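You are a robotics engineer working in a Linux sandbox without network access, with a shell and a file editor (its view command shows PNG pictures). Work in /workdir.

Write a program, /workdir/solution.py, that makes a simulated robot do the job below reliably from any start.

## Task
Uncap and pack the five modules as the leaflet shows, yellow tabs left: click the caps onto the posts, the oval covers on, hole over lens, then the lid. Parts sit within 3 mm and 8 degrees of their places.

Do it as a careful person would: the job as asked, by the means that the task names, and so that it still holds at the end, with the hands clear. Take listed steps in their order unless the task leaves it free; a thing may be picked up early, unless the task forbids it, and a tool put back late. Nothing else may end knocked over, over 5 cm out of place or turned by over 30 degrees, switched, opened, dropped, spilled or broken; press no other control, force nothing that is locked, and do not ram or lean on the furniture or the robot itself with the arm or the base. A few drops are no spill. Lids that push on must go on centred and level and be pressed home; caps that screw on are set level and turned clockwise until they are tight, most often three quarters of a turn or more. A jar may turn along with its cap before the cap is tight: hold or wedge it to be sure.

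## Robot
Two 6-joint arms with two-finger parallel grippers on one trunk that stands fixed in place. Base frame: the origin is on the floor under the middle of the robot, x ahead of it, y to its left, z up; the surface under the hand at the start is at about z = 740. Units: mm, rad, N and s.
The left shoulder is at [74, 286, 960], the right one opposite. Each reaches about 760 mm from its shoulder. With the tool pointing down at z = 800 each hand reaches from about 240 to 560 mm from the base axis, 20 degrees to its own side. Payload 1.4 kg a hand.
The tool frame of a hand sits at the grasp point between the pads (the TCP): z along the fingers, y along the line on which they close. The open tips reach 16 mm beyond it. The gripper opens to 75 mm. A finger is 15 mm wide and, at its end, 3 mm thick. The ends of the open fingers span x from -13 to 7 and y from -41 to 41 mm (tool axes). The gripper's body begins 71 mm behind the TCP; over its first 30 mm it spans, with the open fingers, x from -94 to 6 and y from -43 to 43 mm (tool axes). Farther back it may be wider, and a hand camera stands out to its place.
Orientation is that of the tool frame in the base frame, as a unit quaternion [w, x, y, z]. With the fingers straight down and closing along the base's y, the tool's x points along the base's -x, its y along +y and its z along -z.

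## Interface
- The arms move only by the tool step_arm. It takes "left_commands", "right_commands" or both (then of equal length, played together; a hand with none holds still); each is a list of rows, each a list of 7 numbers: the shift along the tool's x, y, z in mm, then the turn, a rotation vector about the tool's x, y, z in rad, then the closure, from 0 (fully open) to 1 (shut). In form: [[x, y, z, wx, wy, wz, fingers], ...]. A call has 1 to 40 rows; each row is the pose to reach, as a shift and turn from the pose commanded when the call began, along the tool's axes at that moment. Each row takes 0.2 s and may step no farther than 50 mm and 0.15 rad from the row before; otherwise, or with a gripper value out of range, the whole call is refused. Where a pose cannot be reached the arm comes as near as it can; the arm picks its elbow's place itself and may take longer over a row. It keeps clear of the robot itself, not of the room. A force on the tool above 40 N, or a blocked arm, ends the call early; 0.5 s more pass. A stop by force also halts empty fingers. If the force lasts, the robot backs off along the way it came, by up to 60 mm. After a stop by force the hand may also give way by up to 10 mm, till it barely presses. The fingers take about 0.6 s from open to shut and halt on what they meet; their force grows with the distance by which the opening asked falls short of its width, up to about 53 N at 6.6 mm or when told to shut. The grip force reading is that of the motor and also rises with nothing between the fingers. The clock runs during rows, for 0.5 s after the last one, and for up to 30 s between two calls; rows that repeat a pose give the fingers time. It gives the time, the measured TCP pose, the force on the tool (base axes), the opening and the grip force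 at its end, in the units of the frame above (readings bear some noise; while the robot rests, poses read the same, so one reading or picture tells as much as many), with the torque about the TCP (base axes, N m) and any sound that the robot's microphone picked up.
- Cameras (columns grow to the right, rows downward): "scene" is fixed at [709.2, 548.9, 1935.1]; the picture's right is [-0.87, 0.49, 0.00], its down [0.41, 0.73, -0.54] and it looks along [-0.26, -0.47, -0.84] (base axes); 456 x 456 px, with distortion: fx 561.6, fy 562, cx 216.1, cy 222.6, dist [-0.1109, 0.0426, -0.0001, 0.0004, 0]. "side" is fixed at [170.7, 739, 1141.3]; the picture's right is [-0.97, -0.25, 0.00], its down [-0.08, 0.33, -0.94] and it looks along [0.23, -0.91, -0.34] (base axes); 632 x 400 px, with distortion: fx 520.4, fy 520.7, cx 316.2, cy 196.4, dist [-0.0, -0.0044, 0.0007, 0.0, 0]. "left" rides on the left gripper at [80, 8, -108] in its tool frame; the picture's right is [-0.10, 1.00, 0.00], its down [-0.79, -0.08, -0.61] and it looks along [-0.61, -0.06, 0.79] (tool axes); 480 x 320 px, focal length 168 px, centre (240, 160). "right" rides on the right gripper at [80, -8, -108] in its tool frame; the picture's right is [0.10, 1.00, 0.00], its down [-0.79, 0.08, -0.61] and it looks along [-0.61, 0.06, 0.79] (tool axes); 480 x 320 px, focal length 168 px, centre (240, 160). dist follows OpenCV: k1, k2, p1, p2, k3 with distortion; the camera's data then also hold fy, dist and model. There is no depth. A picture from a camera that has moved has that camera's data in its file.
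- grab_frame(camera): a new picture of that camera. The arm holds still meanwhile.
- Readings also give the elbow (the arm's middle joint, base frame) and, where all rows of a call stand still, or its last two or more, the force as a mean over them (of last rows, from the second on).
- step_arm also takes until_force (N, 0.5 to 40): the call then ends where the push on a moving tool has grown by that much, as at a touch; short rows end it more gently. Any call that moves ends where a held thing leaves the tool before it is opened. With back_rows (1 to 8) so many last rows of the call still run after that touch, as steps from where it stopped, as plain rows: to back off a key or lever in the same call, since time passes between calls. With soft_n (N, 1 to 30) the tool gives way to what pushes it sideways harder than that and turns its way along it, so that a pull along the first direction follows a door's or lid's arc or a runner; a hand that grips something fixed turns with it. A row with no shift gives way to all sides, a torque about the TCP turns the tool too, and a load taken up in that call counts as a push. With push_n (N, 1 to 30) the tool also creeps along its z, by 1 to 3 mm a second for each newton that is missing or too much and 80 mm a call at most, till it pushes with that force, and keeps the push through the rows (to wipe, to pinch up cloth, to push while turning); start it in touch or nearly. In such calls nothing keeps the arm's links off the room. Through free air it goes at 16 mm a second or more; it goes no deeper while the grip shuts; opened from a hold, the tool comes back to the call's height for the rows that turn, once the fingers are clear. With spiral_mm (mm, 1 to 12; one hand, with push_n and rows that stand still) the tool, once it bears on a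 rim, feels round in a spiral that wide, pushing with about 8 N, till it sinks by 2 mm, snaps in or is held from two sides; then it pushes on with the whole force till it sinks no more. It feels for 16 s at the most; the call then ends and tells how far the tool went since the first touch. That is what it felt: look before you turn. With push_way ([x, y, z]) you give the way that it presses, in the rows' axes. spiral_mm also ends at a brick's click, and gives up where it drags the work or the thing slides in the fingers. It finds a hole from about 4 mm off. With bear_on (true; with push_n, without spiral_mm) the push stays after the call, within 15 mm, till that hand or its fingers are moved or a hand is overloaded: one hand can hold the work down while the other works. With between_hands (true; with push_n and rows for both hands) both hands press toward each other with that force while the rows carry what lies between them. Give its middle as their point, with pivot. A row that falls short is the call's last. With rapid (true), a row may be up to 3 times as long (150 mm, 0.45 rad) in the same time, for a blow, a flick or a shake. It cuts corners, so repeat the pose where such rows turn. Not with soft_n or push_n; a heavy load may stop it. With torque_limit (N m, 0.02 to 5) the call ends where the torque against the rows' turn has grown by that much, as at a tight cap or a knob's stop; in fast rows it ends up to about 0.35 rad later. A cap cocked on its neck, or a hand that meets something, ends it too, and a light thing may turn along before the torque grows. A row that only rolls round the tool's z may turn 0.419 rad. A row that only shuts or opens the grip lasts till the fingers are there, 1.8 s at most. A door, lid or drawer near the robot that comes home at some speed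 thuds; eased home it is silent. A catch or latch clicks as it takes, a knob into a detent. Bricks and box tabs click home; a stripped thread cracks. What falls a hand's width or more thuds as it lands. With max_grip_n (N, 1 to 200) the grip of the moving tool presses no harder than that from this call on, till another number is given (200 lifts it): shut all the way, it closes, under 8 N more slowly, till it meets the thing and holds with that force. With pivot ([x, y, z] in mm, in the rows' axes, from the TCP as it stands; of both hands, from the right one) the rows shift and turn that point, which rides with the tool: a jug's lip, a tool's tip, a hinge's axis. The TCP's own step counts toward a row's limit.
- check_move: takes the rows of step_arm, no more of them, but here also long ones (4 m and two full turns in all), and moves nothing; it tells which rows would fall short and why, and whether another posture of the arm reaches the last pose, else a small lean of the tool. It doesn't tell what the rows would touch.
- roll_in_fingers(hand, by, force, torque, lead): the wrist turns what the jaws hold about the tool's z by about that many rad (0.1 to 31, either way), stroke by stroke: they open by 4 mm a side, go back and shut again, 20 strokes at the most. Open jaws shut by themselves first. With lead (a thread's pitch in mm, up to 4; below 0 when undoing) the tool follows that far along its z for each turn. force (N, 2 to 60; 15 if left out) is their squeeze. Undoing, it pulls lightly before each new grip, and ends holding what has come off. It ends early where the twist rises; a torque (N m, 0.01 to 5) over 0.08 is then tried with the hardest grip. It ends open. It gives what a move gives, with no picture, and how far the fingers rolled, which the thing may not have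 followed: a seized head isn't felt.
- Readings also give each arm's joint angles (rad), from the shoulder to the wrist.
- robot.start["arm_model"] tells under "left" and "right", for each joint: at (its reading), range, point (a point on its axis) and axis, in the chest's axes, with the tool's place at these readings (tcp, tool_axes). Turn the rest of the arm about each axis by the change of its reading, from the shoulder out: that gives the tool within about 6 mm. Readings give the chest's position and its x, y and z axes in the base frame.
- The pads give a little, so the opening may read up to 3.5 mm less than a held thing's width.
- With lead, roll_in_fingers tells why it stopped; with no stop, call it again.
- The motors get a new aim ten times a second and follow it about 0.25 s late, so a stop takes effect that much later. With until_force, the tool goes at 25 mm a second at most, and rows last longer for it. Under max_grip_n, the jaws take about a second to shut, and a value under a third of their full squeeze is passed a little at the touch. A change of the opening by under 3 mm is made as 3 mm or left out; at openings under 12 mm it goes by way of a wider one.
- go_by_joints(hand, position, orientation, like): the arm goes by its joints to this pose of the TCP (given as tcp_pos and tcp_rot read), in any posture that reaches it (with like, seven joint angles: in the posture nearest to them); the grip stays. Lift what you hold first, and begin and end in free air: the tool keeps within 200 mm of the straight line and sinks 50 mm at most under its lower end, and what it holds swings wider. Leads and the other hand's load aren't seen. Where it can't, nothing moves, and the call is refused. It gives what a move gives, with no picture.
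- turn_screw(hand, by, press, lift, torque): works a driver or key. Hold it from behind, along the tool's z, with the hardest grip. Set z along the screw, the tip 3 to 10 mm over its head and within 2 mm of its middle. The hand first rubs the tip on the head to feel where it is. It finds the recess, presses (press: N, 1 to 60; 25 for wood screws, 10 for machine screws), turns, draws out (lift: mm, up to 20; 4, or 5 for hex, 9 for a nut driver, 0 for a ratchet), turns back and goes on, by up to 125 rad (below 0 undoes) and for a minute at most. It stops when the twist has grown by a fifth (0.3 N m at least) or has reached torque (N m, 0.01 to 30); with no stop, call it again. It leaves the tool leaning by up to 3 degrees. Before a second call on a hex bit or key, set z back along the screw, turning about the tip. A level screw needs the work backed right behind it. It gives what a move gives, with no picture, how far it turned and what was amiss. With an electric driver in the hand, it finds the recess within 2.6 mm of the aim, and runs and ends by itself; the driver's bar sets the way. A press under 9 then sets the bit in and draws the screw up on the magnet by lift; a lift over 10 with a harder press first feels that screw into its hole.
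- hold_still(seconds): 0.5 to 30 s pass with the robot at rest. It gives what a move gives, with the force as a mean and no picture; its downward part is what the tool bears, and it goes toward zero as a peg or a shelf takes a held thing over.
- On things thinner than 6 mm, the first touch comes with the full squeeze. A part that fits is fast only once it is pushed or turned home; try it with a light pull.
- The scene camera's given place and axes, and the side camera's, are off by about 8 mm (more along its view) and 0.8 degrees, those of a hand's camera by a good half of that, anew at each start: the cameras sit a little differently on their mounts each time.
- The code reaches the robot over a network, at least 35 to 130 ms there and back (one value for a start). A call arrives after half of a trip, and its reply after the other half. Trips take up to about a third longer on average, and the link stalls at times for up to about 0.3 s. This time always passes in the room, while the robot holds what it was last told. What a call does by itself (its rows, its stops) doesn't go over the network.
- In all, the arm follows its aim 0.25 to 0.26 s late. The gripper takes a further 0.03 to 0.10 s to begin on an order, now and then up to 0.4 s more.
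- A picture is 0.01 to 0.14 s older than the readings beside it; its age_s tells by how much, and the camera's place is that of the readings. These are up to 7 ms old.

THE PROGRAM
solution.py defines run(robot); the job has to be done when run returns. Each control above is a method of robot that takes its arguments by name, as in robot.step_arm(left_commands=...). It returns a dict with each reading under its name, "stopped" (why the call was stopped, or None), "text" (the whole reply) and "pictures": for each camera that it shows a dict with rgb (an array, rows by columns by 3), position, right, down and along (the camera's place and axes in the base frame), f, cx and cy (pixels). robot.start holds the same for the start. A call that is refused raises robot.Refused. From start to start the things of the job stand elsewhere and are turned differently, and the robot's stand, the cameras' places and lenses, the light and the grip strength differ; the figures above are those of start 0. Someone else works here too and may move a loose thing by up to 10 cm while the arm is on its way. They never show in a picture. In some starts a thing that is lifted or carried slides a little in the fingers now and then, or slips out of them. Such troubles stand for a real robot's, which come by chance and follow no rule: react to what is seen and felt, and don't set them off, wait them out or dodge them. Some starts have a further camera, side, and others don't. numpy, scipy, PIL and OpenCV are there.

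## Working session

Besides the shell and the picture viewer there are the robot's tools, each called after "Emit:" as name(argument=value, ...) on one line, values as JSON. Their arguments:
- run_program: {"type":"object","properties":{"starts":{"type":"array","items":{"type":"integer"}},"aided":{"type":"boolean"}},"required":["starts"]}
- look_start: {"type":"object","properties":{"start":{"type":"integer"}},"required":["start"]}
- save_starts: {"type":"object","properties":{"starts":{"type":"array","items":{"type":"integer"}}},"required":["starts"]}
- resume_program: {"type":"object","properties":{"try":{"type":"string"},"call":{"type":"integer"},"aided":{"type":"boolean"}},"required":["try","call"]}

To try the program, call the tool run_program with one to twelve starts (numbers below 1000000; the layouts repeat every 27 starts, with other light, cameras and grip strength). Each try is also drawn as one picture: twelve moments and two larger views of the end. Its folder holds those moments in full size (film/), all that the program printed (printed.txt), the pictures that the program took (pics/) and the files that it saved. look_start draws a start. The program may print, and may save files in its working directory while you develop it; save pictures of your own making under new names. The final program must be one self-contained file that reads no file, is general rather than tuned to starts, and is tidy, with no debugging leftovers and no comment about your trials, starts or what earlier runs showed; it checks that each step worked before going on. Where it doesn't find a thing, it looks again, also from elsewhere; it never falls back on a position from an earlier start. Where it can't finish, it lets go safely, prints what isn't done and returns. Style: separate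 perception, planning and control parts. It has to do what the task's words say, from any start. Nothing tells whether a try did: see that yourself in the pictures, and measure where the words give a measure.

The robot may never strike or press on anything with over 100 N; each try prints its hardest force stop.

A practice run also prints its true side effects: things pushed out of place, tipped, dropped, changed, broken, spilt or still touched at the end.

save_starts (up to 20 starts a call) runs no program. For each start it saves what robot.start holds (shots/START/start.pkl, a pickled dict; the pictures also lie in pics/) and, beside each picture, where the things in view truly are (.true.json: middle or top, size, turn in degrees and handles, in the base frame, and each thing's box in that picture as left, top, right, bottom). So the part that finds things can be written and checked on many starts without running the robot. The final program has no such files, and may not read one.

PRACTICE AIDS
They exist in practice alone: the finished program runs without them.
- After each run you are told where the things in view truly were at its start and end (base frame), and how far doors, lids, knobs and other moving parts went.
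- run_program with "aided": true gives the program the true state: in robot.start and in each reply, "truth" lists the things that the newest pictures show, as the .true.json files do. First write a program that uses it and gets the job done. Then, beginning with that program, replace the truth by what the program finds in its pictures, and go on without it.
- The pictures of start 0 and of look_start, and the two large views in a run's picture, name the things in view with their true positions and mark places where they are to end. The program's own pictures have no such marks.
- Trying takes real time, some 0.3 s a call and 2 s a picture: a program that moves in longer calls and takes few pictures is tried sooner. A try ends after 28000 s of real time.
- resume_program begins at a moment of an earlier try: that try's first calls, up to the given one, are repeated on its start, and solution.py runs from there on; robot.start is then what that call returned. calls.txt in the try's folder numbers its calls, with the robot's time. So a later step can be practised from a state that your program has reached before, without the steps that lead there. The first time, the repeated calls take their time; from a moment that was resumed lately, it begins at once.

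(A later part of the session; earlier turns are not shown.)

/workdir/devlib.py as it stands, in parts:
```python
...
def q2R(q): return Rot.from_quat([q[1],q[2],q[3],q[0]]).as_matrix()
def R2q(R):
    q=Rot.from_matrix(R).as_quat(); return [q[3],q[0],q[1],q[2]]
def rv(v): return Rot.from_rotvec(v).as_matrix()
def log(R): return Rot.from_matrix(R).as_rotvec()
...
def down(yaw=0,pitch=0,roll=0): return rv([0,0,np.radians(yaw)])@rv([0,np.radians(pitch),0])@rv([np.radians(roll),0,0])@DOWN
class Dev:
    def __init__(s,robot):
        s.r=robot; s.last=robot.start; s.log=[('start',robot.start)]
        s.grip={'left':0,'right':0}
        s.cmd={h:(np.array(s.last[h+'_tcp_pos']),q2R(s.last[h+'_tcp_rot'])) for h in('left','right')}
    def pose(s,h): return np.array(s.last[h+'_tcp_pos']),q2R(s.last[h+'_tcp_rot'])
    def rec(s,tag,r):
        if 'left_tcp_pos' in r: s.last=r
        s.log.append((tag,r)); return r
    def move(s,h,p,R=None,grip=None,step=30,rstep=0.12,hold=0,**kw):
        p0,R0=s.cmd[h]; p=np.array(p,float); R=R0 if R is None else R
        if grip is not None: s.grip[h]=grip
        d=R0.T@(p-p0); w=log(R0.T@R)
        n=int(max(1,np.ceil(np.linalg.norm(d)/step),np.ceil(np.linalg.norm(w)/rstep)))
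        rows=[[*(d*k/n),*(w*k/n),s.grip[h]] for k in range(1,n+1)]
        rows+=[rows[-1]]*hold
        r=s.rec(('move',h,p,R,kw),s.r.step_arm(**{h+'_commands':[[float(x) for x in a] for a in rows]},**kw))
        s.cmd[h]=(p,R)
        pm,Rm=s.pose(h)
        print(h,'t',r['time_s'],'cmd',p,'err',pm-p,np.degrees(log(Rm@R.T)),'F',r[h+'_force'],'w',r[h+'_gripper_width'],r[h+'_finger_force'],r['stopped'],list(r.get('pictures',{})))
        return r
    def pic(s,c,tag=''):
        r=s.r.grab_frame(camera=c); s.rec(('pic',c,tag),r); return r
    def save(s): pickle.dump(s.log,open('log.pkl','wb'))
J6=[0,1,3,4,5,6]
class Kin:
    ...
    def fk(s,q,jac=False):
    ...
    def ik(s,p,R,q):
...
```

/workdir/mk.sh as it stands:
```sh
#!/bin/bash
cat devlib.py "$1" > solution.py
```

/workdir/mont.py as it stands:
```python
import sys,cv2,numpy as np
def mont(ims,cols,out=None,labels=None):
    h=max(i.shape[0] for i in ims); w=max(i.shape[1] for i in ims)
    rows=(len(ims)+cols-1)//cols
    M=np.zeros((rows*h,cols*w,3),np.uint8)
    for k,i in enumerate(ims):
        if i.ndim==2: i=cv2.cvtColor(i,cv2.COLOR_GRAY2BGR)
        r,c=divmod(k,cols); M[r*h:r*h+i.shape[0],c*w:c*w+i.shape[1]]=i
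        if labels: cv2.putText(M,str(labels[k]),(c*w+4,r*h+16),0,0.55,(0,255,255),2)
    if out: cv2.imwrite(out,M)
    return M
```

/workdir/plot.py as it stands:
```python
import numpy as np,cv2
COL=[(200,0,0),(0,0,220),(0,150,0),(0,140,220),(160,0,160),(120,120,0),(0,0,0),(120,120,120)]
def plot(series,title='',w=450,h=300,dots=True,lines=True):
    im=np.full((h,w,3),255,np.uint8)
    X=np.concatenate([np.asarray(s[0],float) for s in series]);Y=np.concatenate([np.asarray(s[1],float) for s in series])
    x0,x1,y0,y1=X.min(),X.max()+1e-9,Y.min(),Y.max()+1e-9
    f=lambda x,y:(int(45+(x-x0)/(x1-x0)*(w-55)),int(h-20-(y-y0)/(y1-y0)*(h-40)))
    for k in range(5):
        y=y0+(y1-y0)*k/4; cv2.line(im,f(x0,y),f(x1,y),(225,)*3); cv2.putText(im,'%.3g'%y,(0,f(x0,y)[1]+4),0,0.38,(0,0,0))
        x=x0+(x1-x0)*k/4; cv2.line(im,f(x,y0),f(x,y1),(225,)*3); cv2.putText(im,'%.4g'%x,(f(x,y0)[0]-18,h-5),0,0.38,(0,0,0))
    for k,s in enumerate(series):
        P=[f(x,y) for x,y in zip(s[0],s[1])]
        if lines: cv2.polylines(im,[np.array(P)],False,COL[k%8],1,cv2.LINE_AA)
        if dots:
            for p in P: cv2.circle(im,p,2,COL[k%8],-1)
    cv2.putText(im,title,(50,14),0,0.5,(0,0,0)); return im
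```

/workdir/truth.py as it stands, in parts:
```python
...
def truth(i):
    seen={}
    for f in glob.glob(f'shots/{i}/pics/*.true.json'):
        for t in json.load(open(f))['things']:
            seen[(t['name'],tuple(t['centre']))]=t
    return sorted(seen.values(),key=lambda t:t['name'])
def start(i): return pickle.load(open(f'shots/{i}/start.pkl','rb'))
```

View /workdir/v/a.png

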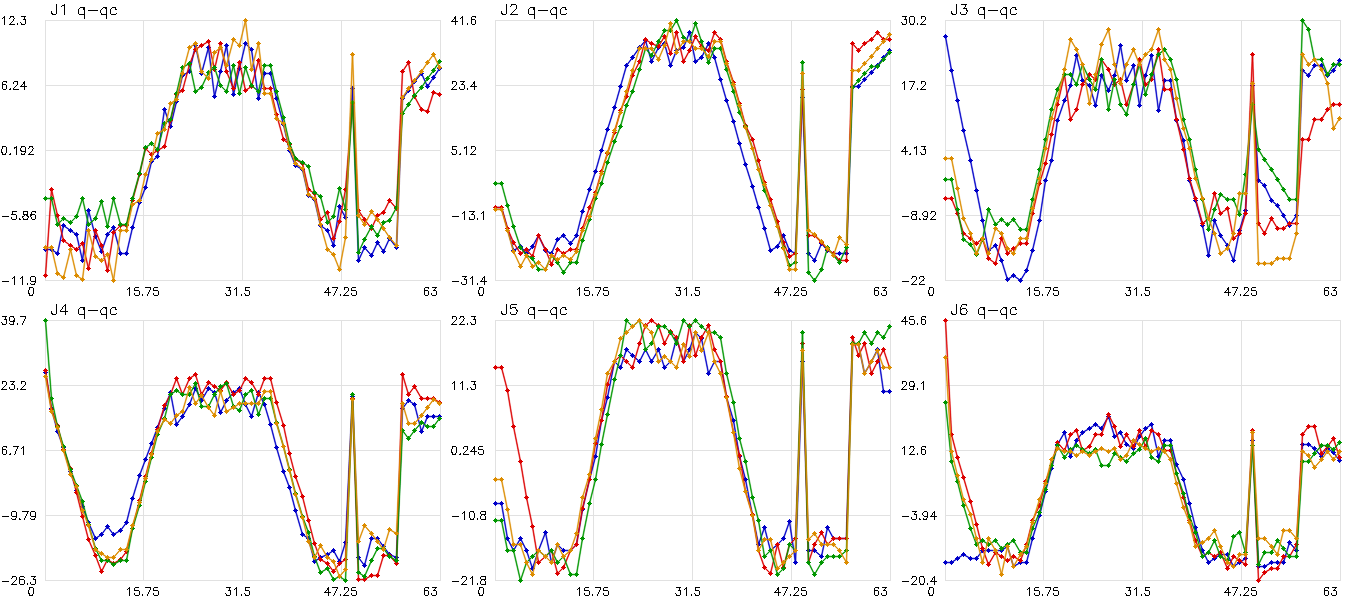

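```bash
cd /workdir
cat >> devlib.py <<'E'
import cv2
class Cam:
    def __init__(s,p):
        s.R=np.array([p['right'],p['down'],p['along']],float).T; u,_,v=np.linalg.svd(s.R); s.R=u@v
        s.p=np.array(p['position'],float); s.f=p['f']; s.fy=p.get('fy',p['f']); s.c=np.array([p['cx'],p['cy']]); s.dist=np.array(p.get('dist',np.zeros(5)),float); s.rgb=p['rgb']
        s.K=np.array([[s.f,0,s.c[0]],[0,s.fy,s.c[1]],[0,0,1]])
    def proj(s,P):
        X=(np.asarray(P,float)-s.p)@s.R; x=X[...,:2]/X[...,2:]; r2=(x**2).sum(-1,keepdims=True); k1,k2,p1,p2,k3=s.dist
        xd=x*(1+k1*r2+k2*r2**2+k3*r2**3)
        return xd*[s.f,s.fy]+s.c
    def ray(s,uv):
        x=cv2.undistortPoints(np.asarray(uv,float).reshape(-1,1,2),s.K,s.dist).reshape(-1,2)
        return (np.c_[x,np.ones(len(x))]@s.R.T).reshape(np.shape(uv)[:-1]+(3,))
    def onz(s,uv,z):
        d=s.ray(uv); return s.p+d*((z-s.p[2])/d[...,2:])
def yellow_blobs(rgb):
    h=cv2.cvtColor(rgb,cv2.COLOR_RGB2HSV); m=((h[...,0]>=17)&(h[...,0]<=35)&(h[...,1]>140)&(h[...,2]>70)).astype(np.uint8)
    n,l,st,c=cv2.connectedComponentsWithStats(m); return [(c[i],st[i,4]) for i in range(1,n) if st[i,4]>20]
E
sed -i "s/^        print(h,'t'/        if s.verbose: print(h,'t'/; s/^class Dev:/class Dev:\n    verbose=False/" devlib.py
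python3 -c "
from devlib import *; from truth import *
for i in [0,3,5,7,8,15]:
    s=start(i)
    for c in ['scene']:
        C=Cam(s['pictures'][c]); print(i,c,[C.onz(u,758)[:2].round().tolist() for u,a in yellow_blobs(C.rgb)])
"
```

```text
0 scene [[464.0, -214.0], [464.0, -168.0], [464.0, -124.0], [465.0, -79.0], [465.0, -34.0]]
3 scene [[393.0, 848.0], [392.0, 789.0], [420.0, 4.0], [419.0, -84.0], [419.0, -129.0], [342.0, -546.0], [261.0, -546.0], [231.0, -545.0]]
5 scene [[478.0, -127.0], [478.0, -81.0], [477.0, -36.0], [477.0, 10.0], [477.0, 56.0]]
7 scene [[783.0, -751.0], [417.0, -166.0], [417.0, -118.0], [418.0, -76.0], [419.0, -31.0], [419.0, 14.0]]
8 scene [[530.0, 942.0], [529.0, 884.0], [562.0, 141.0], [562.0, 97.0], [562.0, 53.0], [561.0, 8.0], [561.0, -36.0]]
15 scene [[467.0, 137.0], [467.0, 92.0], [466.0, 47.0], [466.0, 1.0], [466.0, -44.0]]
```

```bash
cd /workdir; cat > e3.py <<'E'
def run(robot):
    D=Dev(robot); S=robot.start; rng=np.random.default_rng(1)
    park={'left':[300,400,950],'right':[300,-400,950]}
    def gbj(h,p,R):
        D.rec(('gbj',h,np.array(p,float),R),robot.go_by_joints(hand=h,position=[float(x) for x in p],orientation=R2q(R))); D.cmd[h]=(np.array(p,float),R)
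    for h in park: gbj(h,park[h],down())
    C=Cam(D.pic('scene')['pictures']['scene']); P=np.array([C.onz(u,758) for u,a in yellow_blobs(C.rgb)])
    P=P[(abs(P[:,1])<250)&(P[:,0]<620)]; c=np.median(P,0); print(len(P),c)
    for h in park:
        gbj(h,[c[0]-20,c[1],900],down())
        D.move(h,[c[0]-20,c[1],800],down())
        for g in (0,0.33,0.66,1,0):
            D.move(h,D.cmd[h][0],grip=g,hold=4); D.rec(('hold',),robot.hold_still(seconds=0.5)); D.pic(h,'fing')
        for k in range(30):
            yaw=rng.uniform(-70,70) if k%3 else 0
            z=rng.uniform(810,880)
            d=rv([0,0,np.radians(yaw)])@np.array([rng.uniform(-10,60),rng.uniform(-30,30),0])
            p=np.array([c[0]-50,c[1],z])+d
            try: D.move(h,p,down(yaw,rng.uniform(-12,12),rng.uniform(-12,12)),hold=1)
            except robot.Refused as e: print(e); continue
            D.pic(h,'plate')
        D.move(h,[c[0]-20,c[1],900],down()); gbj(h,park[h],down())
    D.save()
E
./mk.sh e3.py
```

```text
(no output)
```

Emit:
run_program(starts=[0,3,15,8], aided=true)

```text
start 0: the program crashed; ended at 3 s after 4 calls; force stops 0; side effects: none; picture: runs/006_start0/film.png
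truly, at the start (base frame, mm): blister strip middle [306.0, -141.0, 746.0], turned -94.0 degrees; sample module middle [430.0, 254.0, 758.0], turned -49.0 degrees; sample module middle [436.0, 149.0, 758.0], turned -144.0 degrees; sample module middle [373.0, 195.0, 758.0], turned 26.0 degrees; sample module middle [308.0, 241.0, 758.0], turned -104.0 degrees; sample module middle [315.0, 134.0, 758.0], turned 76.0 degrees; round transport cap middle [430.0, 254.0, 765.0], turned -49.0 degrees; oval face cover middle [667.0, -348.0, 745.0], turned 122.0 degrees; round transport cap middle [436.0, 149.0, 765.0], turned -144.0 degrees; oval face cover middle [463.0, -329.0, 753.0], turned 175.0 degrees; round transport cap middle [373.0, 195.0, 765.0], turned 26.0 degrees; oval face cover middle [510.0, -434.0, 753.0], turned 150.0 degrees; round transport cap middle [308.0, 241.0, 765.0], turned -104.0 degrees; oval face cover middle [389.0, -461.0, 745.0], turned 115.0 degrees; round transport cap middle [315.0, 134.0, 765.0], turned 76.0 degrees; oval face cover middle [472.0, -480.0, 753.0], turned -41.0 degrees
truly, at the end (base frame, mm): blister strip middle [306.0, -141.0, 746.0], turned -94.0 degrees; sample module middle [430.0, 254.0, 758.0], turned -49.0 degrees; sample module middle [436.0, 149.0, 758.0], turned -144.0 degrees; sample module middle [373.0, 195.0, 758.0], turned 26.0 degrees; sample module middle [308.0, 241.0, 758.0], turned -104.0 degrees; sample module middle [315.0, 134.0, 758.0], turned 76.0 degrees; round transport cap middle [430.0, 254.0, 765.0], turned -49.0 degrees; oval face cover middle [667.0, -348.0, 745.0], turned 122.0 degrees; round transport cap middle [436.0, 149.0, 765.0], turned -144.0 degrees; oval face cover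 middle [463.0, -329.0, 753.0], turned 175.0 degrees; round transport cap middle [373.0, 195.0, 765.0], turned 26.0 degrees; oval face cover middle [510.0, -434.0, 753.0], turned 150.0 degrees; round transport cap middle [308.0, 241.0, 765.0], turned -104.0 degrees; oval face cover middle [389.0, -461.0, 745.0], turned 115.0 degrees; round transport cap middle [315.0, 134.0, 765.0], turned 76.0 degrees; oval face cover middle [472.0, -480.0, 753.0], turned -41.0 degrees
5 [ 464.37 -123.43  758.  ]
Traceback (most recent call last):
  File "solution.py", line 90, in run
    gbj(h,[c[0]-20,c[1],900],down())
    ~~~^^^^^^^^^^^^^^^^^^^^^^^^^^^^^
  File "solution.py", line 85, in gbj
    D.rec(('gbj',h,np.array(p,float),R),robot.go_by_joints(hand=h,position=[float(x) for x in p],orientation=R2q(R))); D.cmd[h]=(np.array(p,float),R)
                                        ~~~~~~~~~~~~~~~~~~^^^^^^^^^^^^^^^^^^^^^^^^^^^^^^^^^^^^^^^^^^^^^^^^^^^^^^^^^^
Refused: it found no way there; nothing moved

start 3: the program crashed; ended at 89 s after 83 calls; force stops 0; side effects: none; picture: runs/006_start3/film.png
truly, at the start (base frame, mm): blister strip middle [239.0, -15.0, 746.0], turned 120.0 degrees; sample module middle [375.0, 360.0, 758.0], turned -58.0 degrees; sample module middle [365.0, 255.0, 758.0], turned -153.0 degrees; sample module middle [310.0, 311.0, 758.0], turned 17.0 degrees; sample module middle [253.0, 366.0, 758.0], turned -113.0 degrees; sample module middle [243.0, 260.0, 758.0], turned 67.0 degrees; round transport cap middle [375.0, 360.0, 765.0], turned -58.0 degrees; oval face cover middle [410.0, -260.0, 753.0], turned -169.0 degrees; round transport cap middle [365.0, 255.0, 765.0], turned -153.0 degrees; oval face cover middle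 [402.0, -346.0, 753.0], turned 55.0 degrees; round transport cap middle [310.0, 311.0, 765.0], turned 17.0 degrees; oval face cover middle [471.0, -319.0, 753.0], turned 167.0 degrees; round transport cap middle [253.0, 366.0, 765.0], turned -113.0 degrees; oval face cover middle [305.0, -333.0, 745.0], turned 123.0 degrees; round transport cap middle [243.0, 260.0, 765.0], turned 67.0 degrees; oval face cover middle [460.0, -477.0, 745.0], turned 21.0 degrees
truly, at the end (base frame, mm): blister strip middle [225.0, -68.0, 746.0], turned 125.0 degrees; sample module middle [375.0, 360.0, 758.0], turned -58.0 degrees; sample module middle [365.0, 255.0, 758.0], turned -153.0 degrees; sample module middle [310.0, 311.0, 758.0], turned 17.0 degrees; sample module middle [253.0, 366.0, 758.0], turned -113.0 degrees; sample module middle [243.0, 260.0, 758.0], turned 67.0 degrees; round transport cap middle [375.0, 360.0, 765.0], turned -58.0 degrees; oval face cover middle [410.0, -260.0, 753.0], turned -169.0 degrees; round transport cap middle [365.0, 255.0, 765.0], turned -153.0 degrees; oval face cover middle [402.0, -346.0, 753.0], turned 55.0 degrees; round transport cap middle [310.0, 311.0, 765.0], turned 17.0 degrees; oval face cover middle [471.0, -319.0, 753.0], turned 167.0 degrees; round transport cap middle [253.0, 366.0, 765.0], turned -113.0 degrees; oval face cover middle [305.0, -333.0, 745.0], turned 123.0 degrees; round transport cap middle [243.0, 260.0, 765.0], turned 67.0 degrees; oval face cover middle [460.0, -477.0, 745.0], turned 21.0 degrees
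1 [420.19  24.95 758.  ]
Traceback (most recent call last):
  File "solution.py", line 90, in run
    gbj(h,[c[0]-20,c[1],900],down())
    ~~~^^^^^^^^^^^^^^^^^^^^^^^^^^^^^
  File "solution.py", line 85, in gbj
    D.rec(('gbj',h,np.array(p,float),R),robot.go_by_joints(hand=h,position=[float(x) for x in p],orientation=R2q(R))); D.cmd[h]=(np.array(p,float),R)
                                        ~~~~~~~~~~~~~~~~~~^^^^^^^^^^^^^^^^^^^^^^^^^^^^^^^^^^^^^^^^^^^^^^^^^^^^^^^^^^
Refused: it found no way there; nothing moved

start 15: the program crashed; ended at 86 s after 83 calls; force stops 0; side effects: none; picture: runs/006_start15/film.png
truly, at the start (base frame, mm): blister strip middle [354.0, -256.0, 746.0], turned -92.0 degrees; sample module middle [420.0, 362.0, 758.0], turned -35.0 degrees; sample module middle [452.0, 262.0, 758.0], turned -130.0 degrees; sample module middle [380.0, 291.0, 758.0], turned 40.0 degrees; sample module middle [305.0, 319.0, 758.0], turned -90.0 degrees; sample module middle [339.0, 218.0, 758.0], turned 90.0 degrees; round transport cap middle [420.0, 362.0, 765.0], turned -35.0 degrees; oval face cover middle [518.0, -232.0, 753.0], turned -148.0 degrees; round transport cap middle [452.0, 262.0, 765.0], turned -130.0 degrees; oval face cover middle [446.0, -227.0, 753.0], turned -132.0 degrees; round transport cap middle [380.0, 291.0, 765.0], turned 40.0 degrees; oval face cover middle [503.0, -292.0, 753.0], turned -166.0 degrees; round transport cap middle [305.0, 319.0, 765.0], turned -90.0 degrees; oval face cover middle [433.0, -393.0, 753.0], turned 67.0 degrees; round transport cap middle [339.0, 218.0, 765.0], turned 90.0 degrees; oval face cover middle [442.0, -336.0, 753.0], turned 161.0 degrees
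truly, at the end (base frame, mm): blister strip middle [354.0, -256.0, 746.0], turned -92.0 degrees; sample module middle [420.0, 362.0, 758.0], turned -35.0 degrees; sample module middle [452.0, 262.0, 758.0], turned -130.0 degrees; sample module middle [380.0, 291.0, 758.0], turned 40.0 degrees; sample module middle [305.0, 319.0, 758.0], turned -90.0 degrees; sample module middle [339.0, 218.0, 758.0], turned 90.0 degrees; round transport cap middle [420.0, 362.0, 765.0], turned -35.0 degrees; oval face cover middle [518.0, -232.0, 753.0], turned -148.0 degrees; round transport cap middle [452.0, 262.0, 765.0], turned -130.0 degrees; oval face cover middle [446.0, -227.0, 753.0], turned -132.0 degrees; round transport cap middle [380.0, 291.0, 765.0], turned 40.0 degrees; oval face cover middle [503.0, -292.0, 753.0], turned -166.0 degrees; round transport cap middle [305.0, 319.0, 765.0], turned -90.0 degrees; oval face cover middle [433.0, -393.0, 753.0], turned 67.0 degrees; round transport cap middle [339.0, 218.0, 765.0], turned 90.0 degrees; oval face cover middle [442.0, -336.0, 753.0], turned 161.0 degrees
5 [466.45  46.94 758.  ]
Traceback (most recent call last):
  File "solution.py", line 90, in run
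    gbj(h,[c[0]-20,c[1],900],down())
    ~~~^^^^^^^^^^^^^^^^^^^^^^^^^^^^^
  File "solution.py", line 85, in gbj
    D.rec(('gbj',h,np.array(p,float),R),robot.go_by_joints(hand=h,position=[float(x) for x in p],orientation=R2q(R))); D.cmd[h]=(np.array(p,float),R)
                                        ~~~~~~~~~~~~~~~~~~^^^^^^^^^^^^^^^^^^^^^^^^^^^^^^^^^^^^^^^^^^^^^^^^^^^^^^^^^^
Refused: it found no way there; nothing moved

start 8: the program crashed; ended at 2 s after 4 calls; force stops 0; side effects: none; picture: runs/006_start8/film.png
truly, at the start (base frame, mm): blister strip middle [430.0, -126.0, 746.0], turned 87.0 degrees; sample module middle [545.0, 411.0, 758.0], turned -55.0 degrees; sample module middle [542.0, 306.0, 758.0], turned -150.0 degrees; sample module middle [483.0, 357.0, 758.0], turned 20.0 degrees; sample module middle [423.0, 409.0, 758.0], turned -110.0 degrees; sample module middle [420.0, 302.0, 758.0], turned 70.0 degrees; round transport cap middle [545.0, 411.0, 765.0], turned -55.0 degrees; oval face cover middle [704.0, -36.0, 745.0], turned 78.0 degrees; round transport cap middle [542.0, 306.0, 765.0], turned -150.0 degrees; oval face cover middle [548.0, -216.0, 753.0], turned -3.0 degrees; round transport cap middle [483.0, 357.0, 765.0], turned 20.0 degrees; oval face cover middle [668.0, -91.0, 745.0], turned 96.0 degrees; round transport cap middle [423.0, 409.0, 765.0], turned -110.0 degrees; oval face cover middle [580.0, -262.0, 753.0], turned 25.0 degrees; round transport cap middle [420.0, 302.0, 765.0], turned 70.0 degrees; oval face cover middle [595.0, -303.0, 753.0], turned -87.0 degrees
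truly, at the end (base frame, mm): blister strip middle [430.0, -126.0, 746.0], turned 87.0 degrees; sample module middle [545.0, 411.0, 758.0], turned -55.0 degrees; sample module middle [542.0, 306.0, 758.0], turned -150.0 degrees; sample module middle [483.0, 357.0, 758.0], turned 20.0 degrees; sample module middle [423.0, 409.0, 758.0], turned -110.0 degrees; sample module middle [420.0, 302.0, 758.0], turned 70.0 degrees; round transport cap middle [545.0, 411.0, 765.0], turned -55.0 degrees; oval face cover middle [704.0, -36.0, 745.0], turned 78.0 degrees; round transport cap middle [542.0, 306.0, 765.0], turned -150.0 degrees; oval face cover middle [548.0, -216.0, 753.0], turned -3.0 degrees; round transport cap middle [483.0, 357.0, 765.0], turned 20.0 degrees; oval face cover middle [668.0, -91.0, 745.0], turned 96.0 degrees; round transport cap middle [423.0, 409.0, 765.0], turned -110.0 degrees; oval face cover middle [580.0, -262.0, 753.0], turned 25.0 degrees; round transport cap middle [420.0, 302.0, 765.0], turned 70.0 degrees; oval face cover middle [595.0, -303.0, 753.0], turned -87.0 degrees
5 [561.65  52.98 758.  ]
Traceback (most recent call last):
  File "solution.py", line 90, in run
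    gbj(h,[c[0]-20,c[1],900],down())
    ~~~^^^^^^^^^^^^^^^^^^^^^^^^^^^^^
  File "solution.py", line 85, in gbj
    D.rec(('gbj',h,np.array(p,float),R),robot.go_by_joints(hand=h,position=[float(x) for x in p],orientation=R2q(R))); D.cmd[h]=(np.array(p,float),R)
                                        ~~~~~~~~~~~~~~~~~~^^^^^^^^^^^^^^^^^^^^^^^^^^^^^^^^^^^^^^^^^^^^^^^^^^^^^^^^^^
Refused: it found no way there; nothing moved
```

```bash
cd /workdir; cat > a3.py <<'E'
from devlib import *; from truth import *
S=start(0); K=Kin(S,'right')
# zero-config geometry
q=np.array([0,0,np.pi/2,np.pi/2-1e-9,np.pi/2,0]); p,R,J=K.fk(q,True); print(p,R)
def reach(z,yaw,pitch):
    out=[];q=K.q0.copy(); q[0]=0;q[5]=0
    for r in range(150,760,5):
        p=np.array([60+r,-300,z]); R=rv([0,np.radians(pitch),0])@down(yaw)
        q=K.ik(p,R,q); pp,RR=K.fk(q)
        ok=np.linalg.norm(pp-p)<0.5 and (q>K.rng[:,0]).all() and (q<K.rng[:,1]).all()
        if ok: out.append(r)
        if np.linalg.norm(pp-p)>5 and r>400: break
    return (min(out),max(out)) if out else None
for z in (755,790,830,870,900,950):
    print(z,'yaw0',[(pi,reach(z,0,pi)) for pi in (0,-10,-20,-30,-45)],'yaw90',[(pi,reach(z,90,pi)) for pi in (0,-20)])
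E
python3 a3.py
python3 -c "
from devlib import *; from truth import *
for i in range(27):
    s=start(i); best=None
    for c in ['scene','side','left','right']:
        C=Cam(s['pictures'][c]); P=np.array([C.onz(u,758)[:2] for u,a in yellow_blobs(C.rgb)]).reshape(-1,2)
        P=P[(abs(P[:,1])<260)&(P[:,0]<620)&(P[:,0]>380)]
        if len(P)==5 and best is None:
            P=P[np.argsort(P[:,1])]; best=(c,P.mean(0).round(),np.degrees(np.arctan2(*(P[-1]-P[0])[::-1])).round(1)-90)
    cov=[np.hypot(t['centre'][0]-60,t['centre'][1]+300).round() for t in truth(i) if 'cover' in t['name']]
    mod=[np.hypot(t['centre'][0]-60,t['centre'][1]+300).round() for t in truth(i) if 'module' in t['name']]
    if best: print(i,best[0],best[1],'%.1f'%best[2],'far post from L %d R %d'%(np.hypot(best[1][0]-60,best[1][1]-90-300),np.hypot(best[1][0]-60,best[1][1]+90+300)),'cov',int(max(cov)),'mod from R',int(min(mod)),int(max(mod)))
"
```

```text
[ 281.12 -300.09 1043.87] [[-1.  0.  0.]
 [ 0.  1. -0.]
 [-0. -0. -1.]]
755 yaw0 [(0, (150, 490)), (-10, (150, 530)), (-20, (150, 575)), (-30, (185, 615)), (-45, None)] yaw90 [(0, (150, 530)), (-20, (180, 615))]
790 yaw0 [(0, (150, 485)), (-10, (150, 525)), (-20, (150, 570)), (-30, (165, 615)), (-45, (240, 670))] yaw90 [(0, (150, 525)), (-20, (155, 610))]
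830 yaw0 [(0, (150, 480)), (-10, (150, 520)), (-20, (150, 565)), (-30, (150, 605)), (-45, (210, 670))] yaw90 [(0, (150, 520)), (-20, (150, 605))]
870 yaw0 [(0, (150, 465)), (-10, (150, 510)), (-20, (150, 550)), (-30, (150, 595)), (-45, (150, 660))] yaw90 [(0, (150, 510)), (-20, (150, 595))]
900 yaw0 [(0, (150, 450)), (-10, (150, 500)), (-20, (150, 545)), (-30, (150, 590)), (-45, (150, 655))] yaw90 [(0, (150, 495)), (-20, (150, 585))]
950 yaw0 [(0, (150, 415)), (-10, (150, 475)), (-20, (150, 520)), (-30, (150, 565)), (-45, (150, 635))] yaw90 [(0, (150, 455)), (-20, (150, 565))]
0 scene [ 464. -124.] -0.2 far post from L 653 R 483 cov 609 mod from R 503 666
2 scene [461. -32.] -0.2 far post from L 582 R 537 cov 486 mod from R 665 827
3 left [431. -10.] 3.6 far post from L 545 R 531 cov 437 mod from R 589 731
4 scene [ 468. -120.] 0.0 far post from L 653 R 489 cov 544 mod from R 565 724
5 scene [477. -36.] 0.4 far post from L 596 R 546 cov 550 mod from R 578 736
6 left [420. -66.] -1.0 far post from L 580 R 484 cov 581 mod from R 564 705
7 scene [418. -75.] -0.6 far post from L 586 R 476 cov 538 mod from R 482 648
8 scene [562.  53.] -0.4 far post from L 604 R 669 cov 696 mod from R 701 861
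10 scene [524. -67.] 0.3 far post from L 651 R 565 cov 663 mod from R 601 756
11 scene [483.  15.] -0.6 far post from L 565 R 585 cov 557 mod from R 681 837
12 side [471.  86.] 0.0 far post from L 511 R 628 cov 460 mod from R 696 859
14 side [428.   7.] -1.1 far post from L 531 R 541 cov 541 mod from R 567 730
15 scene [467.  46.] -0.4 far post from L 532 R 596 cov 463 mod from R 588 754
16 scene [485. -19.] -0.6 far post from L 589 R 564 cov 547 mod from R 600 745
17 scene [412.  26.] 0.4 far post from L 506 R 544 cov 539 mod from R 638 760
19 scene [472. -66.] 0.6 far post from L 614 R 524 cov 530 mod from R 541 689
20 scene [495.   7.] 0.9 far post from L 579 R 588 cov 652 mod from R 668 808
21 left [ 460. -101.] -0.4 far post from L 633 R 493 cov 567 mod from R 459 614
22 scene [525. -26.] -0.3 far post from L 623 R 590 cov 522 mod from R 624 766
23 scene [477.  31.] 0.1 far post from L 550 R 592 cov 604 mod from R 622 788
24 scene [412. -24.] 0.3 far post from L 543 R 507 cov 556 mod from R 572 699
25 scene [470. -98.] -0.3 far post from L 637 R 503 cov 661 mod from R 526 689
26 scene [542.  55.] -0.6 far post from L 586 R 656 cov 596 mod from R 645 808
```

```bash
cd /workdir
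ls runs/006_start15/pics | grep png | head -12 | tr '\n' ' '; python3 -c "
from mont import *
import glob
f=sorted(glob.glob('runs/006_start15/pics/*left.png'))[1:5]
mont([cv2.resize(cv2.imread(a)[60:320,40:440],None,fx=1.9,fy=1.9,interpolation=cv2.INTER_CUBIC) for a in f],2,'v/a.png')
a=cv2.imread('shots/0/pics/000_side.png')[0:170,250:470]; b=cv2.imread('shots/12/pics/000_scene.png')[0:200,100:330]
g=lambda a:(255*(a/255.)**0.6).astype(np.uint8)
mont([cv2.resize(g(x),None,fx=3.3,fy=3.3,interpolation=cv2.INTER_CUBIC) for x in (a,b)],2,'v/b.png')
"
```

```text
000_left.png 000_right.png 000_scene.png 000_side.png 003_scene.png 009_left.png 012_left.png 016_left.png 019_left.png 023_left.png 025_left.png 027_left.png 
```

View /workdir/v/a.png

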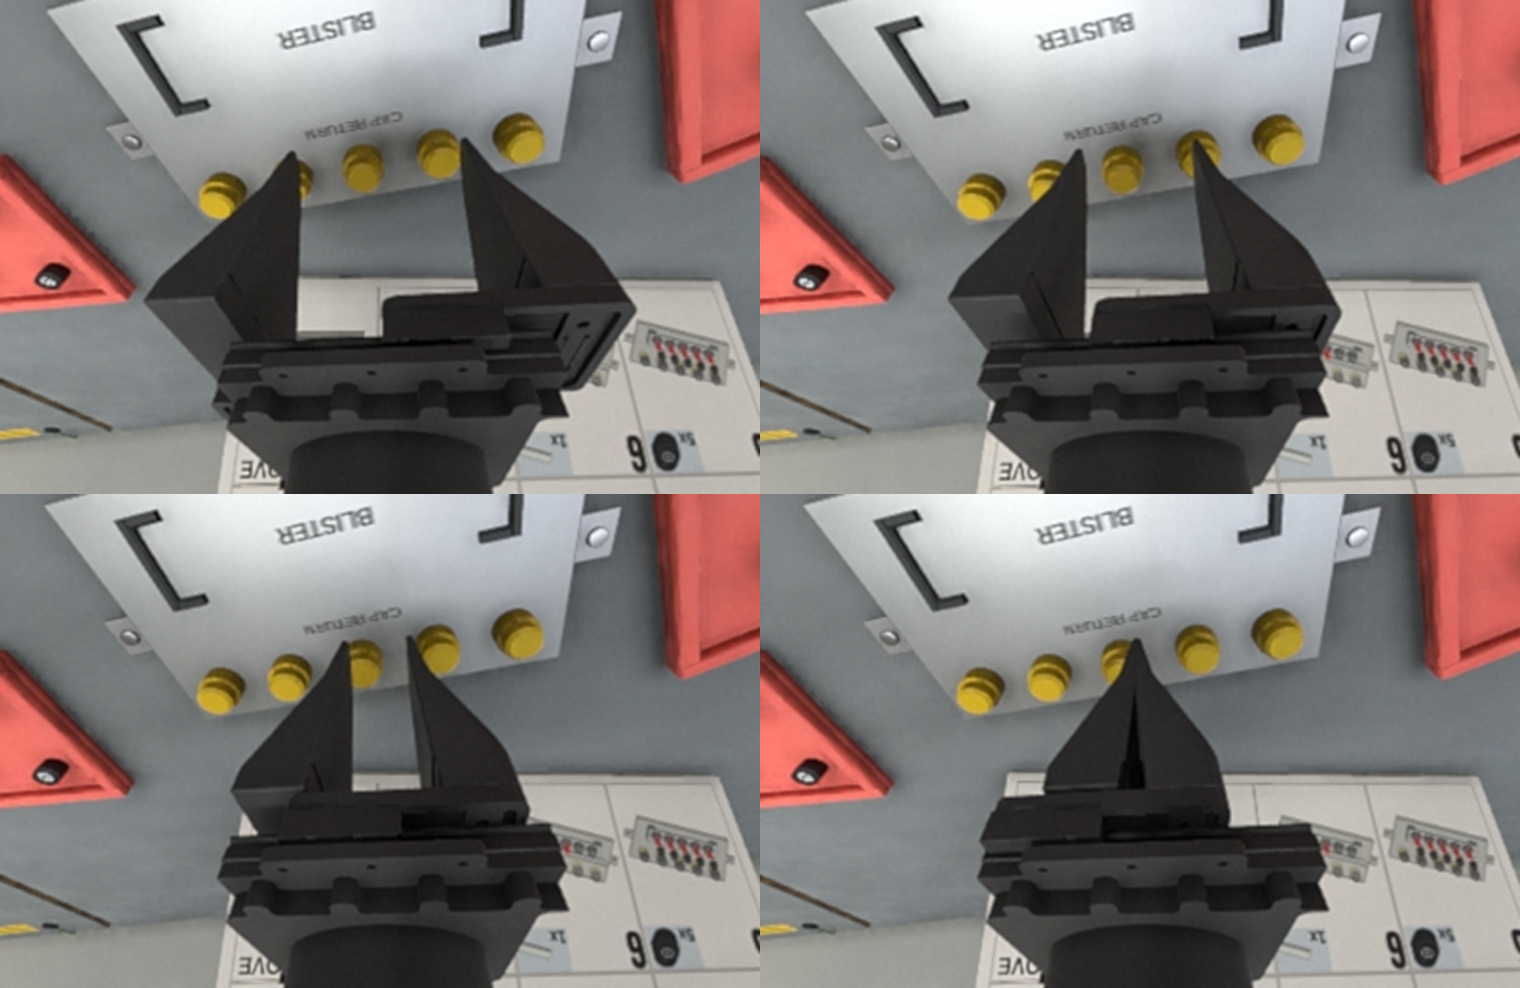

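View /workdir/v/b.png

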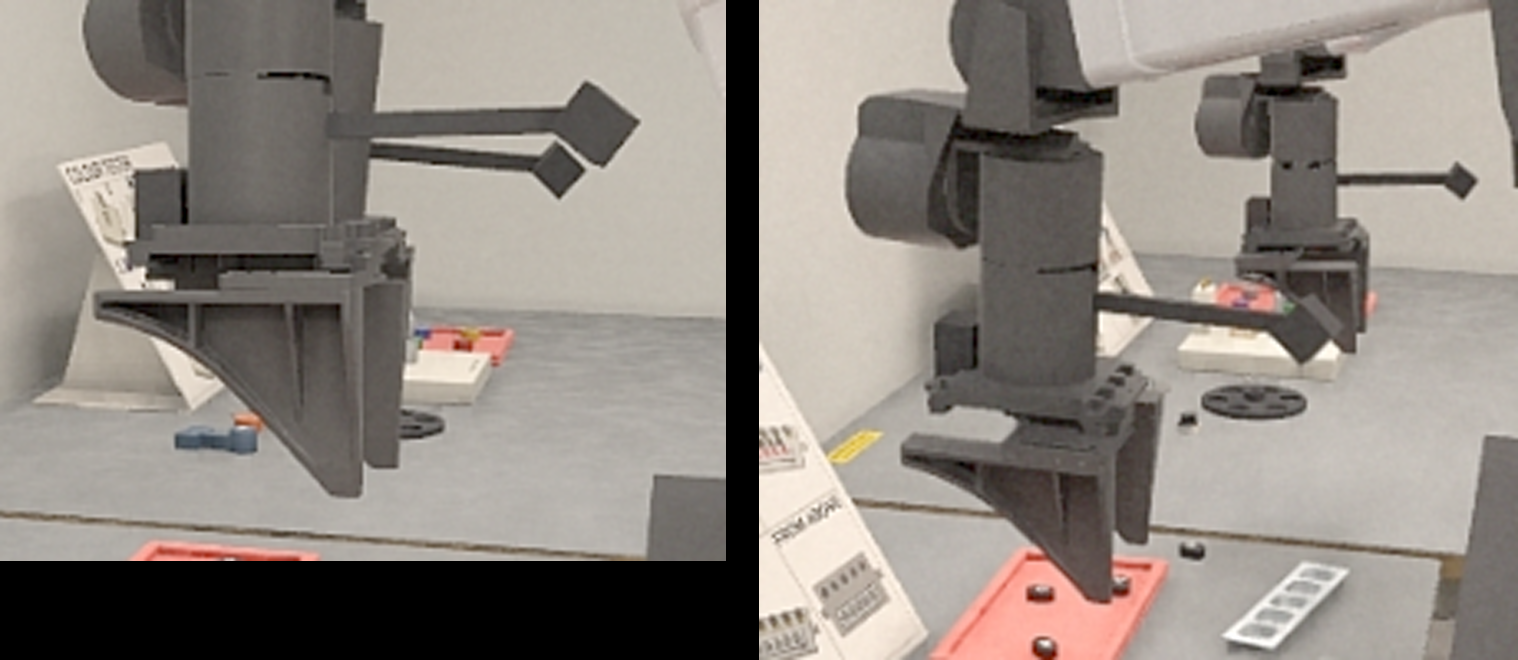

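```bash
cd /workdir; cat >> devlib.py <<'E'
def ortho(C,c,z,half=(100,150),s=3.0,img=None):
    xs=c[0]+half[0]-np.arange(int(2*half[0]*s))/s; ys=c[1]+half[1]-np.arange(int(2*half[1]*s))/s
    P=np.stack(np.broadcast_arrays(xs[:,None],ys[None,:],float(z)),-1); uv=C.proj(P).astype(np.float32)
    return cv2.remap(C.rgb if img is None else img,uv[...,0],uv[...,1],cv2.INTER_CUBIC)
def loadpic(path):
    import json
    p=json.load(open(path+'.json')); p['rgb']=cv2.imread(path+'.png')[...,::-1].copy(); return p
def grid(im,s,step=20):
    im=im.copy(); h,w=im.shape[:2]
    for k in range(-20,21):
        y=int(h/2-k*step*s); x=int(w/2-k*step*s)
        if 0<=y<h: cv2.line(im,(0,y),(12,y),(255,0,0)); cv2.putText(im,str(k*step),(14,y+4),0,0.4,(255,0,0))
        if 0<=x<w: cv2.line(im,(x,0),(x,12),(255,0,0)); cv2.putText(im,str(k*step),(x-10,24),0,0.4,(255,0,0))
    return im
E
python3 -c "
from devlib import *; from mont import *
a=grid(ortho(Cam(loadpic('shots/14/pics/000_scene')),(390,7),748,s=2.5),2.5)
b=grid(ortho(Cam(loadpic('runs/004_start0/pics/018_right')),(420,-124),748,s=2.5),2.5)
c=grid(ortho(Cam(loadpic('runs/004_start0/pics/022_right')),(306,-141),751,(50,150),s=2.5),2.5)
d=grid(ortho(Cam(loadpic('shots/18/pics/000_scene')),(240,-370),750,(50,150),s=2.5),2.5)
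cv2.imwrite('v/a.png',np.vstack([np.hstack([a,b]),np.hstack([c,d])])[...,::-1])
"
```

```text
(no output)
```

View /workdir/v/a.png

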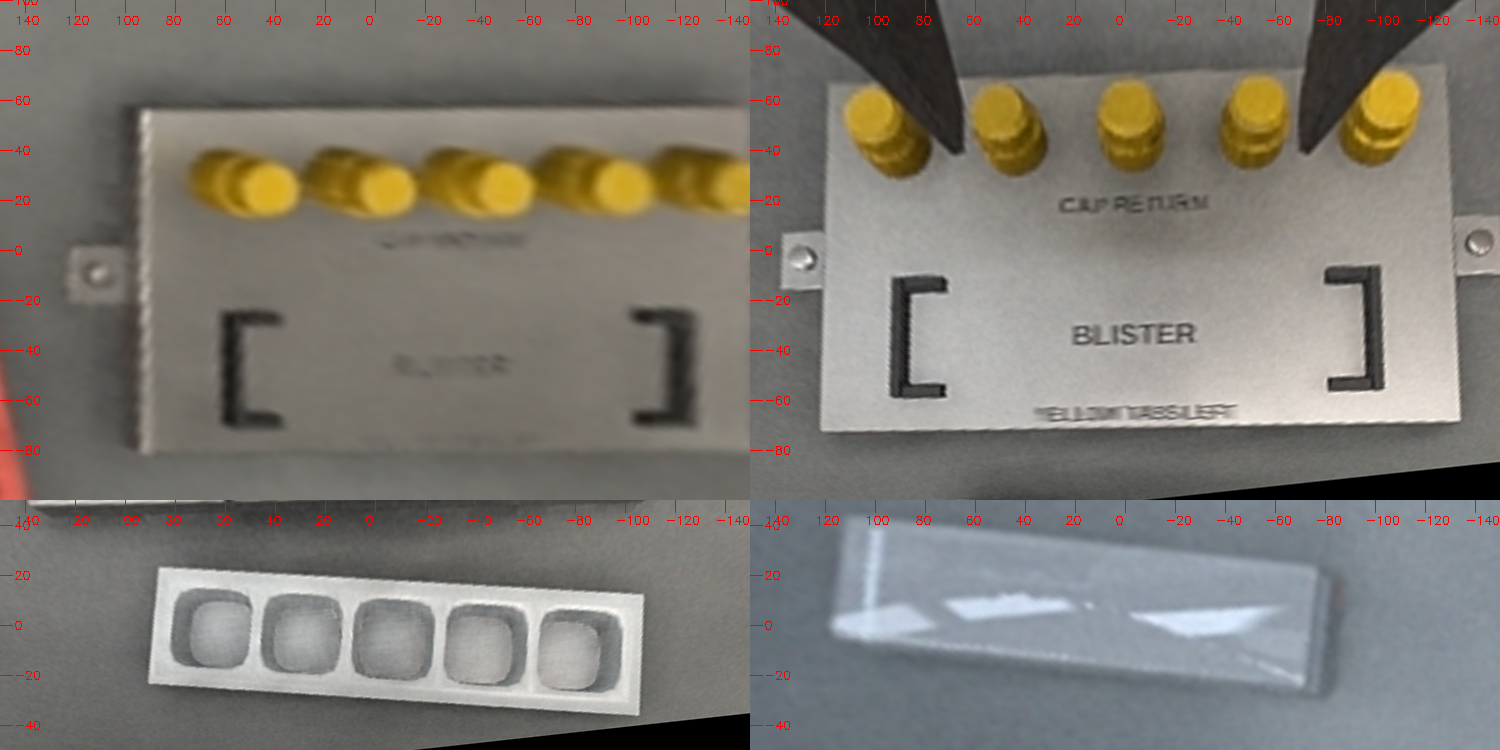

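```bash
cd /workdir; cat > edge.py <<'E'
import numpy as np,cv2
def find_edges(img,uv,nrm,reach,polarity=0,along=1.0):
    """strongest step along each normal; returns offset, strength"""
    t=np.arange(-reach-1,reach+1.01,0.5); tan=nrm[:,::-1]*[1,-1]
    prof=0
    for a in(-along,0,along):
        g=((uv+a*tan)[:,None]+t[None,:,None]*nrm[:,None]).astype(np.float32)
        prof=prof+cv2.remap(img,g[...,0],g[...,1],cv2.INTER_CUBIC,borderMode=cv2.BORDER_REPLICATE)/3
    d=prof[:,2:]-prof[:,:-2]; t=t[1:-1]
    pol=np.broadcast_to(polarity,len(uv))[:,None]
    d=np.where(pol==0,abs(d),d*pol)
    pk=np.zeros(d.shape,bool); pk[:,1:-1]=(d[:,1:-1]>=d[:,:-2])&(d[:,1:-1]>d[:,2:])
    sc=np.where(pk,d,0)*np.exp(-0.5*(t/reach)**2)
    k=sc.argmax(1).clip(1,len(t)-2); i=np.arange(len(uv)); a,b,c=d[i,k-1],d[i,k],d[i,k+1]
    off=t[k]+0.25*(a-c)/np.minimum(a-2*b+c,-1e-9)
    return np.where(sc.max(1)>0,off,0),np.where(sc.max(1)>0,b,0)
E
cat > g1.py <<'E'
from devlib import *; from truth import *; from edge import *; from mont import *
from scipy.optimize import least_squares
from scipy.sparse import lil_matrix
data=[]
for i in range(27):
    s=start(i)
    for h in('left','right'):
        C=Cam(s['pictures'][h]); R=q2R(s[h+'_tcp_rot']); p=np.array(s[h+'_tcp_pos'])
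        data.append(dict(h=h,Rc=R.T@C.R,pc=R.T@(C.p-p),img=np.log(C.rgb.astype(np.float32).mean(2)+15),rgb=C.rgb))
NOM={}
for h in('left','right'):
    d=[x for x in data if x['h']==h]; u,_,v=np.linalg.svd(sum(x['Rc'] for x in d)); NOM[h]=(np.mean([x['pc'] for x in d],0),u@v)
    print(h,NOM[h][0],np.round(NOM[h][1].T,4).tolist(),np.std([x['pc'] for x in d],0))
def proj(h,m,P):
    p,R=NOM[h]; X=(P-p-m[:3])@(rv(m[3:])@R); return X[:,:2]/X[:,2:]*168+[240,160]
ZO=np.array([14.5,8,0,-8,-16,-24,-32,-40,-48,-56,-63.]); ZI=np.array([14,6,-4,-16,-28,-40.])
def unp(g): return g[:11],g[11:22],g[22:28],g[28:31]
def curves(g):
    t,xo,xi,co=unp(g); out=[]
    for s in(-1,1):
        out.append((np.c_[xo,s*(37.5+t),ZO],s)); out.append((np.c_[xi,np.full(6,s*37.5),ZI],-s))
        out.append((np.array([[5.5,s*38.2,16],[5.5,s*39.2,16]]),s))
    return out
def pts(g):
    P=[];T=[]
    for V,s in curves(g):
        for a,b in zip(V[:-1],V[1:]):
            n=1 if len(V)==2 else 4
            for k in range(n): P.append(a+(b-a)*(k+.5)/n); T.append((b-a)*s if len(V)>2 else np.array([0,-1.,0]))
    return np.array(P),np.array(T)
def geo(h,m,g):
    P,T=pts(g); uv=proj(h,m,P); t=proj(h,m,P+1e-2*T)-uv; t/=np.linalg.norm(t,axis=1)[:,None]; return uv,np.c_[t[:,1],-t[:,0]]*np.where(np.abs(T[:,2])<1e-9,-1,1)[:,None]
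# init from hand annotation
p,R=NOM['left']; m0=np.zeros(6)
ann=lambda L:np.array(L)/1.9+[40,60]
r=least_squares(lambda m:np.r_[(proj('left',np.r_[m,0,0,0],np.array([[5.5,-38.7,16],[5.5,38.7,16],[6.5,-59.8,-65],[6.5,59.8,-65]]))-ann([(292,152),(465,139),(145,299),(637,307)])).ravel()],np.zeros(3)); print(r.x,r.fun)
def bp(uv,ax,val):
    d=np.c_[(uv-[240,160])/168,np.ones(len(uv))]@R.T; o=p+r.x; return o+d*((val-o[ax])/d[:,ax:ax+1])
A=bp(ann([(467,139),(478,158),(500,180),(540,205),(590,243),(612,272),(637,307)]),0,6.5); print(A)
g=np.r_[np.interp(-ZO,-A[:,2],A[:,1]-37.5),np.full(11,6.5),-5-(16-ZI)*0.75,0,0,0]; g0=g.copy()
M=np.zeros((len(data),6))
for k,d in enumerate(data):
    im=cv2.GaussianBlur(d['img'],(0,0),1.2); best=(-9,)
    for a in np.arange(-12,12.1,1.5):
      for b in np.arange(-12,12.1,1.5):
        pc=NOM[d['h']][1]
        for c in np.arange(-24,24.1,3):
            m=np.r_[pc@[a,b,c],0,0,0]
            if a==-12 and b==-12 and c==-24: P,_=pts(g); _,n=geo(d['h'],np.zeros(6),g)
            uv=proj(d['h'],m,P); f=lambda x:im[x[:,1].round().astype(int).clip(0,319),x[:,0].round().astype(int).clip(0,479)]
            sc=np.minimum(f(uv+2*n)-f(uv-2*n),0.5).mean()
            if sc>best[0]: best=(sc,m)
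    M[k]=best[1]
for it,reach in enumerate([4,3,2,1.5,1.5]):
    obs=[]
    for k,d in enumerate(data):
        uv,n=geo(d['h'],M[k],g); off,st=find_edges(d['img'],uv,n,reach,1); obs.append((uv+off[:,None]*n,n,(st>0.08)*1.0))
    N=len(obs[0][0])
    def f(x):
        gg=x[:31]; MM=x[31:].reshape(-1,6); P,_=pts(gg)
        return np.concatenate([np.r_[((proj(d['h'],MM[k],P)-obs[k][0])*obs[k][1]).sum(1)*obs[k][2]/0.3,MM[k]/[6,6,6,.005,.005,.005]] for k,d in enumerate(data)]+[(gg[11:22]-6.5)/0.05,(gg-g0)/20])
    sp=lil_matrix((len(data)*(N+6)+42,31+6*len(data))); sp[:,:31]=1
    for k in range(len(data)): sp[k*(N+6):(k+1)*(N+6),31+6*k:37+6*k]=1
    r=least_squares(f,np.r_[g,M.ravel()],jac_sparsity=sp,loss='soft_l1',x_scale='jac',max_nfev=25); g=r.x[:31]; M=r.x[31:].reshape(-1,6)
    print(it,np.median(abs(r.fun))*0.3,np.sqrt(np.mean(r.fun**2))*0.3)
print(*unp(g),sep='\n')
Mc=np.array([np.r_[NOM[d['h']][1].T@m[:3],np.degrees(NOM[d['h']][1].T@m[3:])] for d,m in zip(data,M)]); print('mean',Mc.mean(0),'std',Mc.std(0),'max',abs(Mc).max(0))
pickle.dump((g,M,NOM),open('grip.pkl','wb'))
ims=[]
for k in (0,1,13,30):
    d=data[k]; im=cv2.resize(d['rgb'][90:280,50:430,::-1],None,fx=2,fy=2,interpolation=cv2.INTER_CUBIC); uv,n=geo(d['h'],M[k],g)
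    for u in uv: cv2.circle(im,tuple(((u-[50,90]+.5)*2*16-8).astype(int)),14,(0,255,0),-1,cv2.LINE_AA,4)
    ims.append(im)
mont(ims,2,'v/a.png')
E
time python3 g1.py
```

```text
left [  79.68    7.79 -108.29] [[-0.0978, 0.9952, -0.0001], [-0.7871, -0.0775, -0.6119], [-0.609, -0.0598, 0.7909]] [0.23 0.17 0.29]
right [  79.8    -7.68 -107.6 ] [[0.0976, 0.9952, -0.0], [-0.7873, 0.0771, -0.6118], [-0.6089, 0.0597, 0.791]] [0.69 0.58 0.17]
[-3.65 -0.62 -1.05] [ 1.34 -0.44  1.1  -1.46  0.18 10.28 -1.43 -8.38]
[[  6.5   37.71  11.84]
 [  6.5   38.65  -3.54]
 [  6.5   42.64 -18.66]
 [  6.5   50.74 -33.1 ]
 [  6.5   57.52 -49.74]
 [  6.5   57.9  -59.41]
 [  6.5   57.97 -68.99]]
0 0.14252301083531366 0.6249023284254941
1 0.1086297948653678 0.5276121133288314
2 0.10408008714193363 0.5087690228522194
3 0.10404805382922956 0.5044994039744722
4 0.1042368343032934 0.5042166374015303
[ 1.63  2.93  4.38  6.04  7.57 11.46 14.74 18.11 21.14 19.17 19.04]
[ 6.49  6.47  6.42  5.99  6.87  6.51  6.53  6.51  6.72 10.77 10.98]
[ -6.86 -14.25 -21.56 -29.06 -36.69 -45.42]
[0. 0. 0.]
mean [-0.81  0.3   1.52  0.22  0.15  0.07] std [2.68 2.24 5.07 0.28 0.7  0.41] max [ 6.34  5.12 13.68  0.8   1.45  0.94]
real	0m45.853s
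user	0m45.387s
sys	0m0.393s
```

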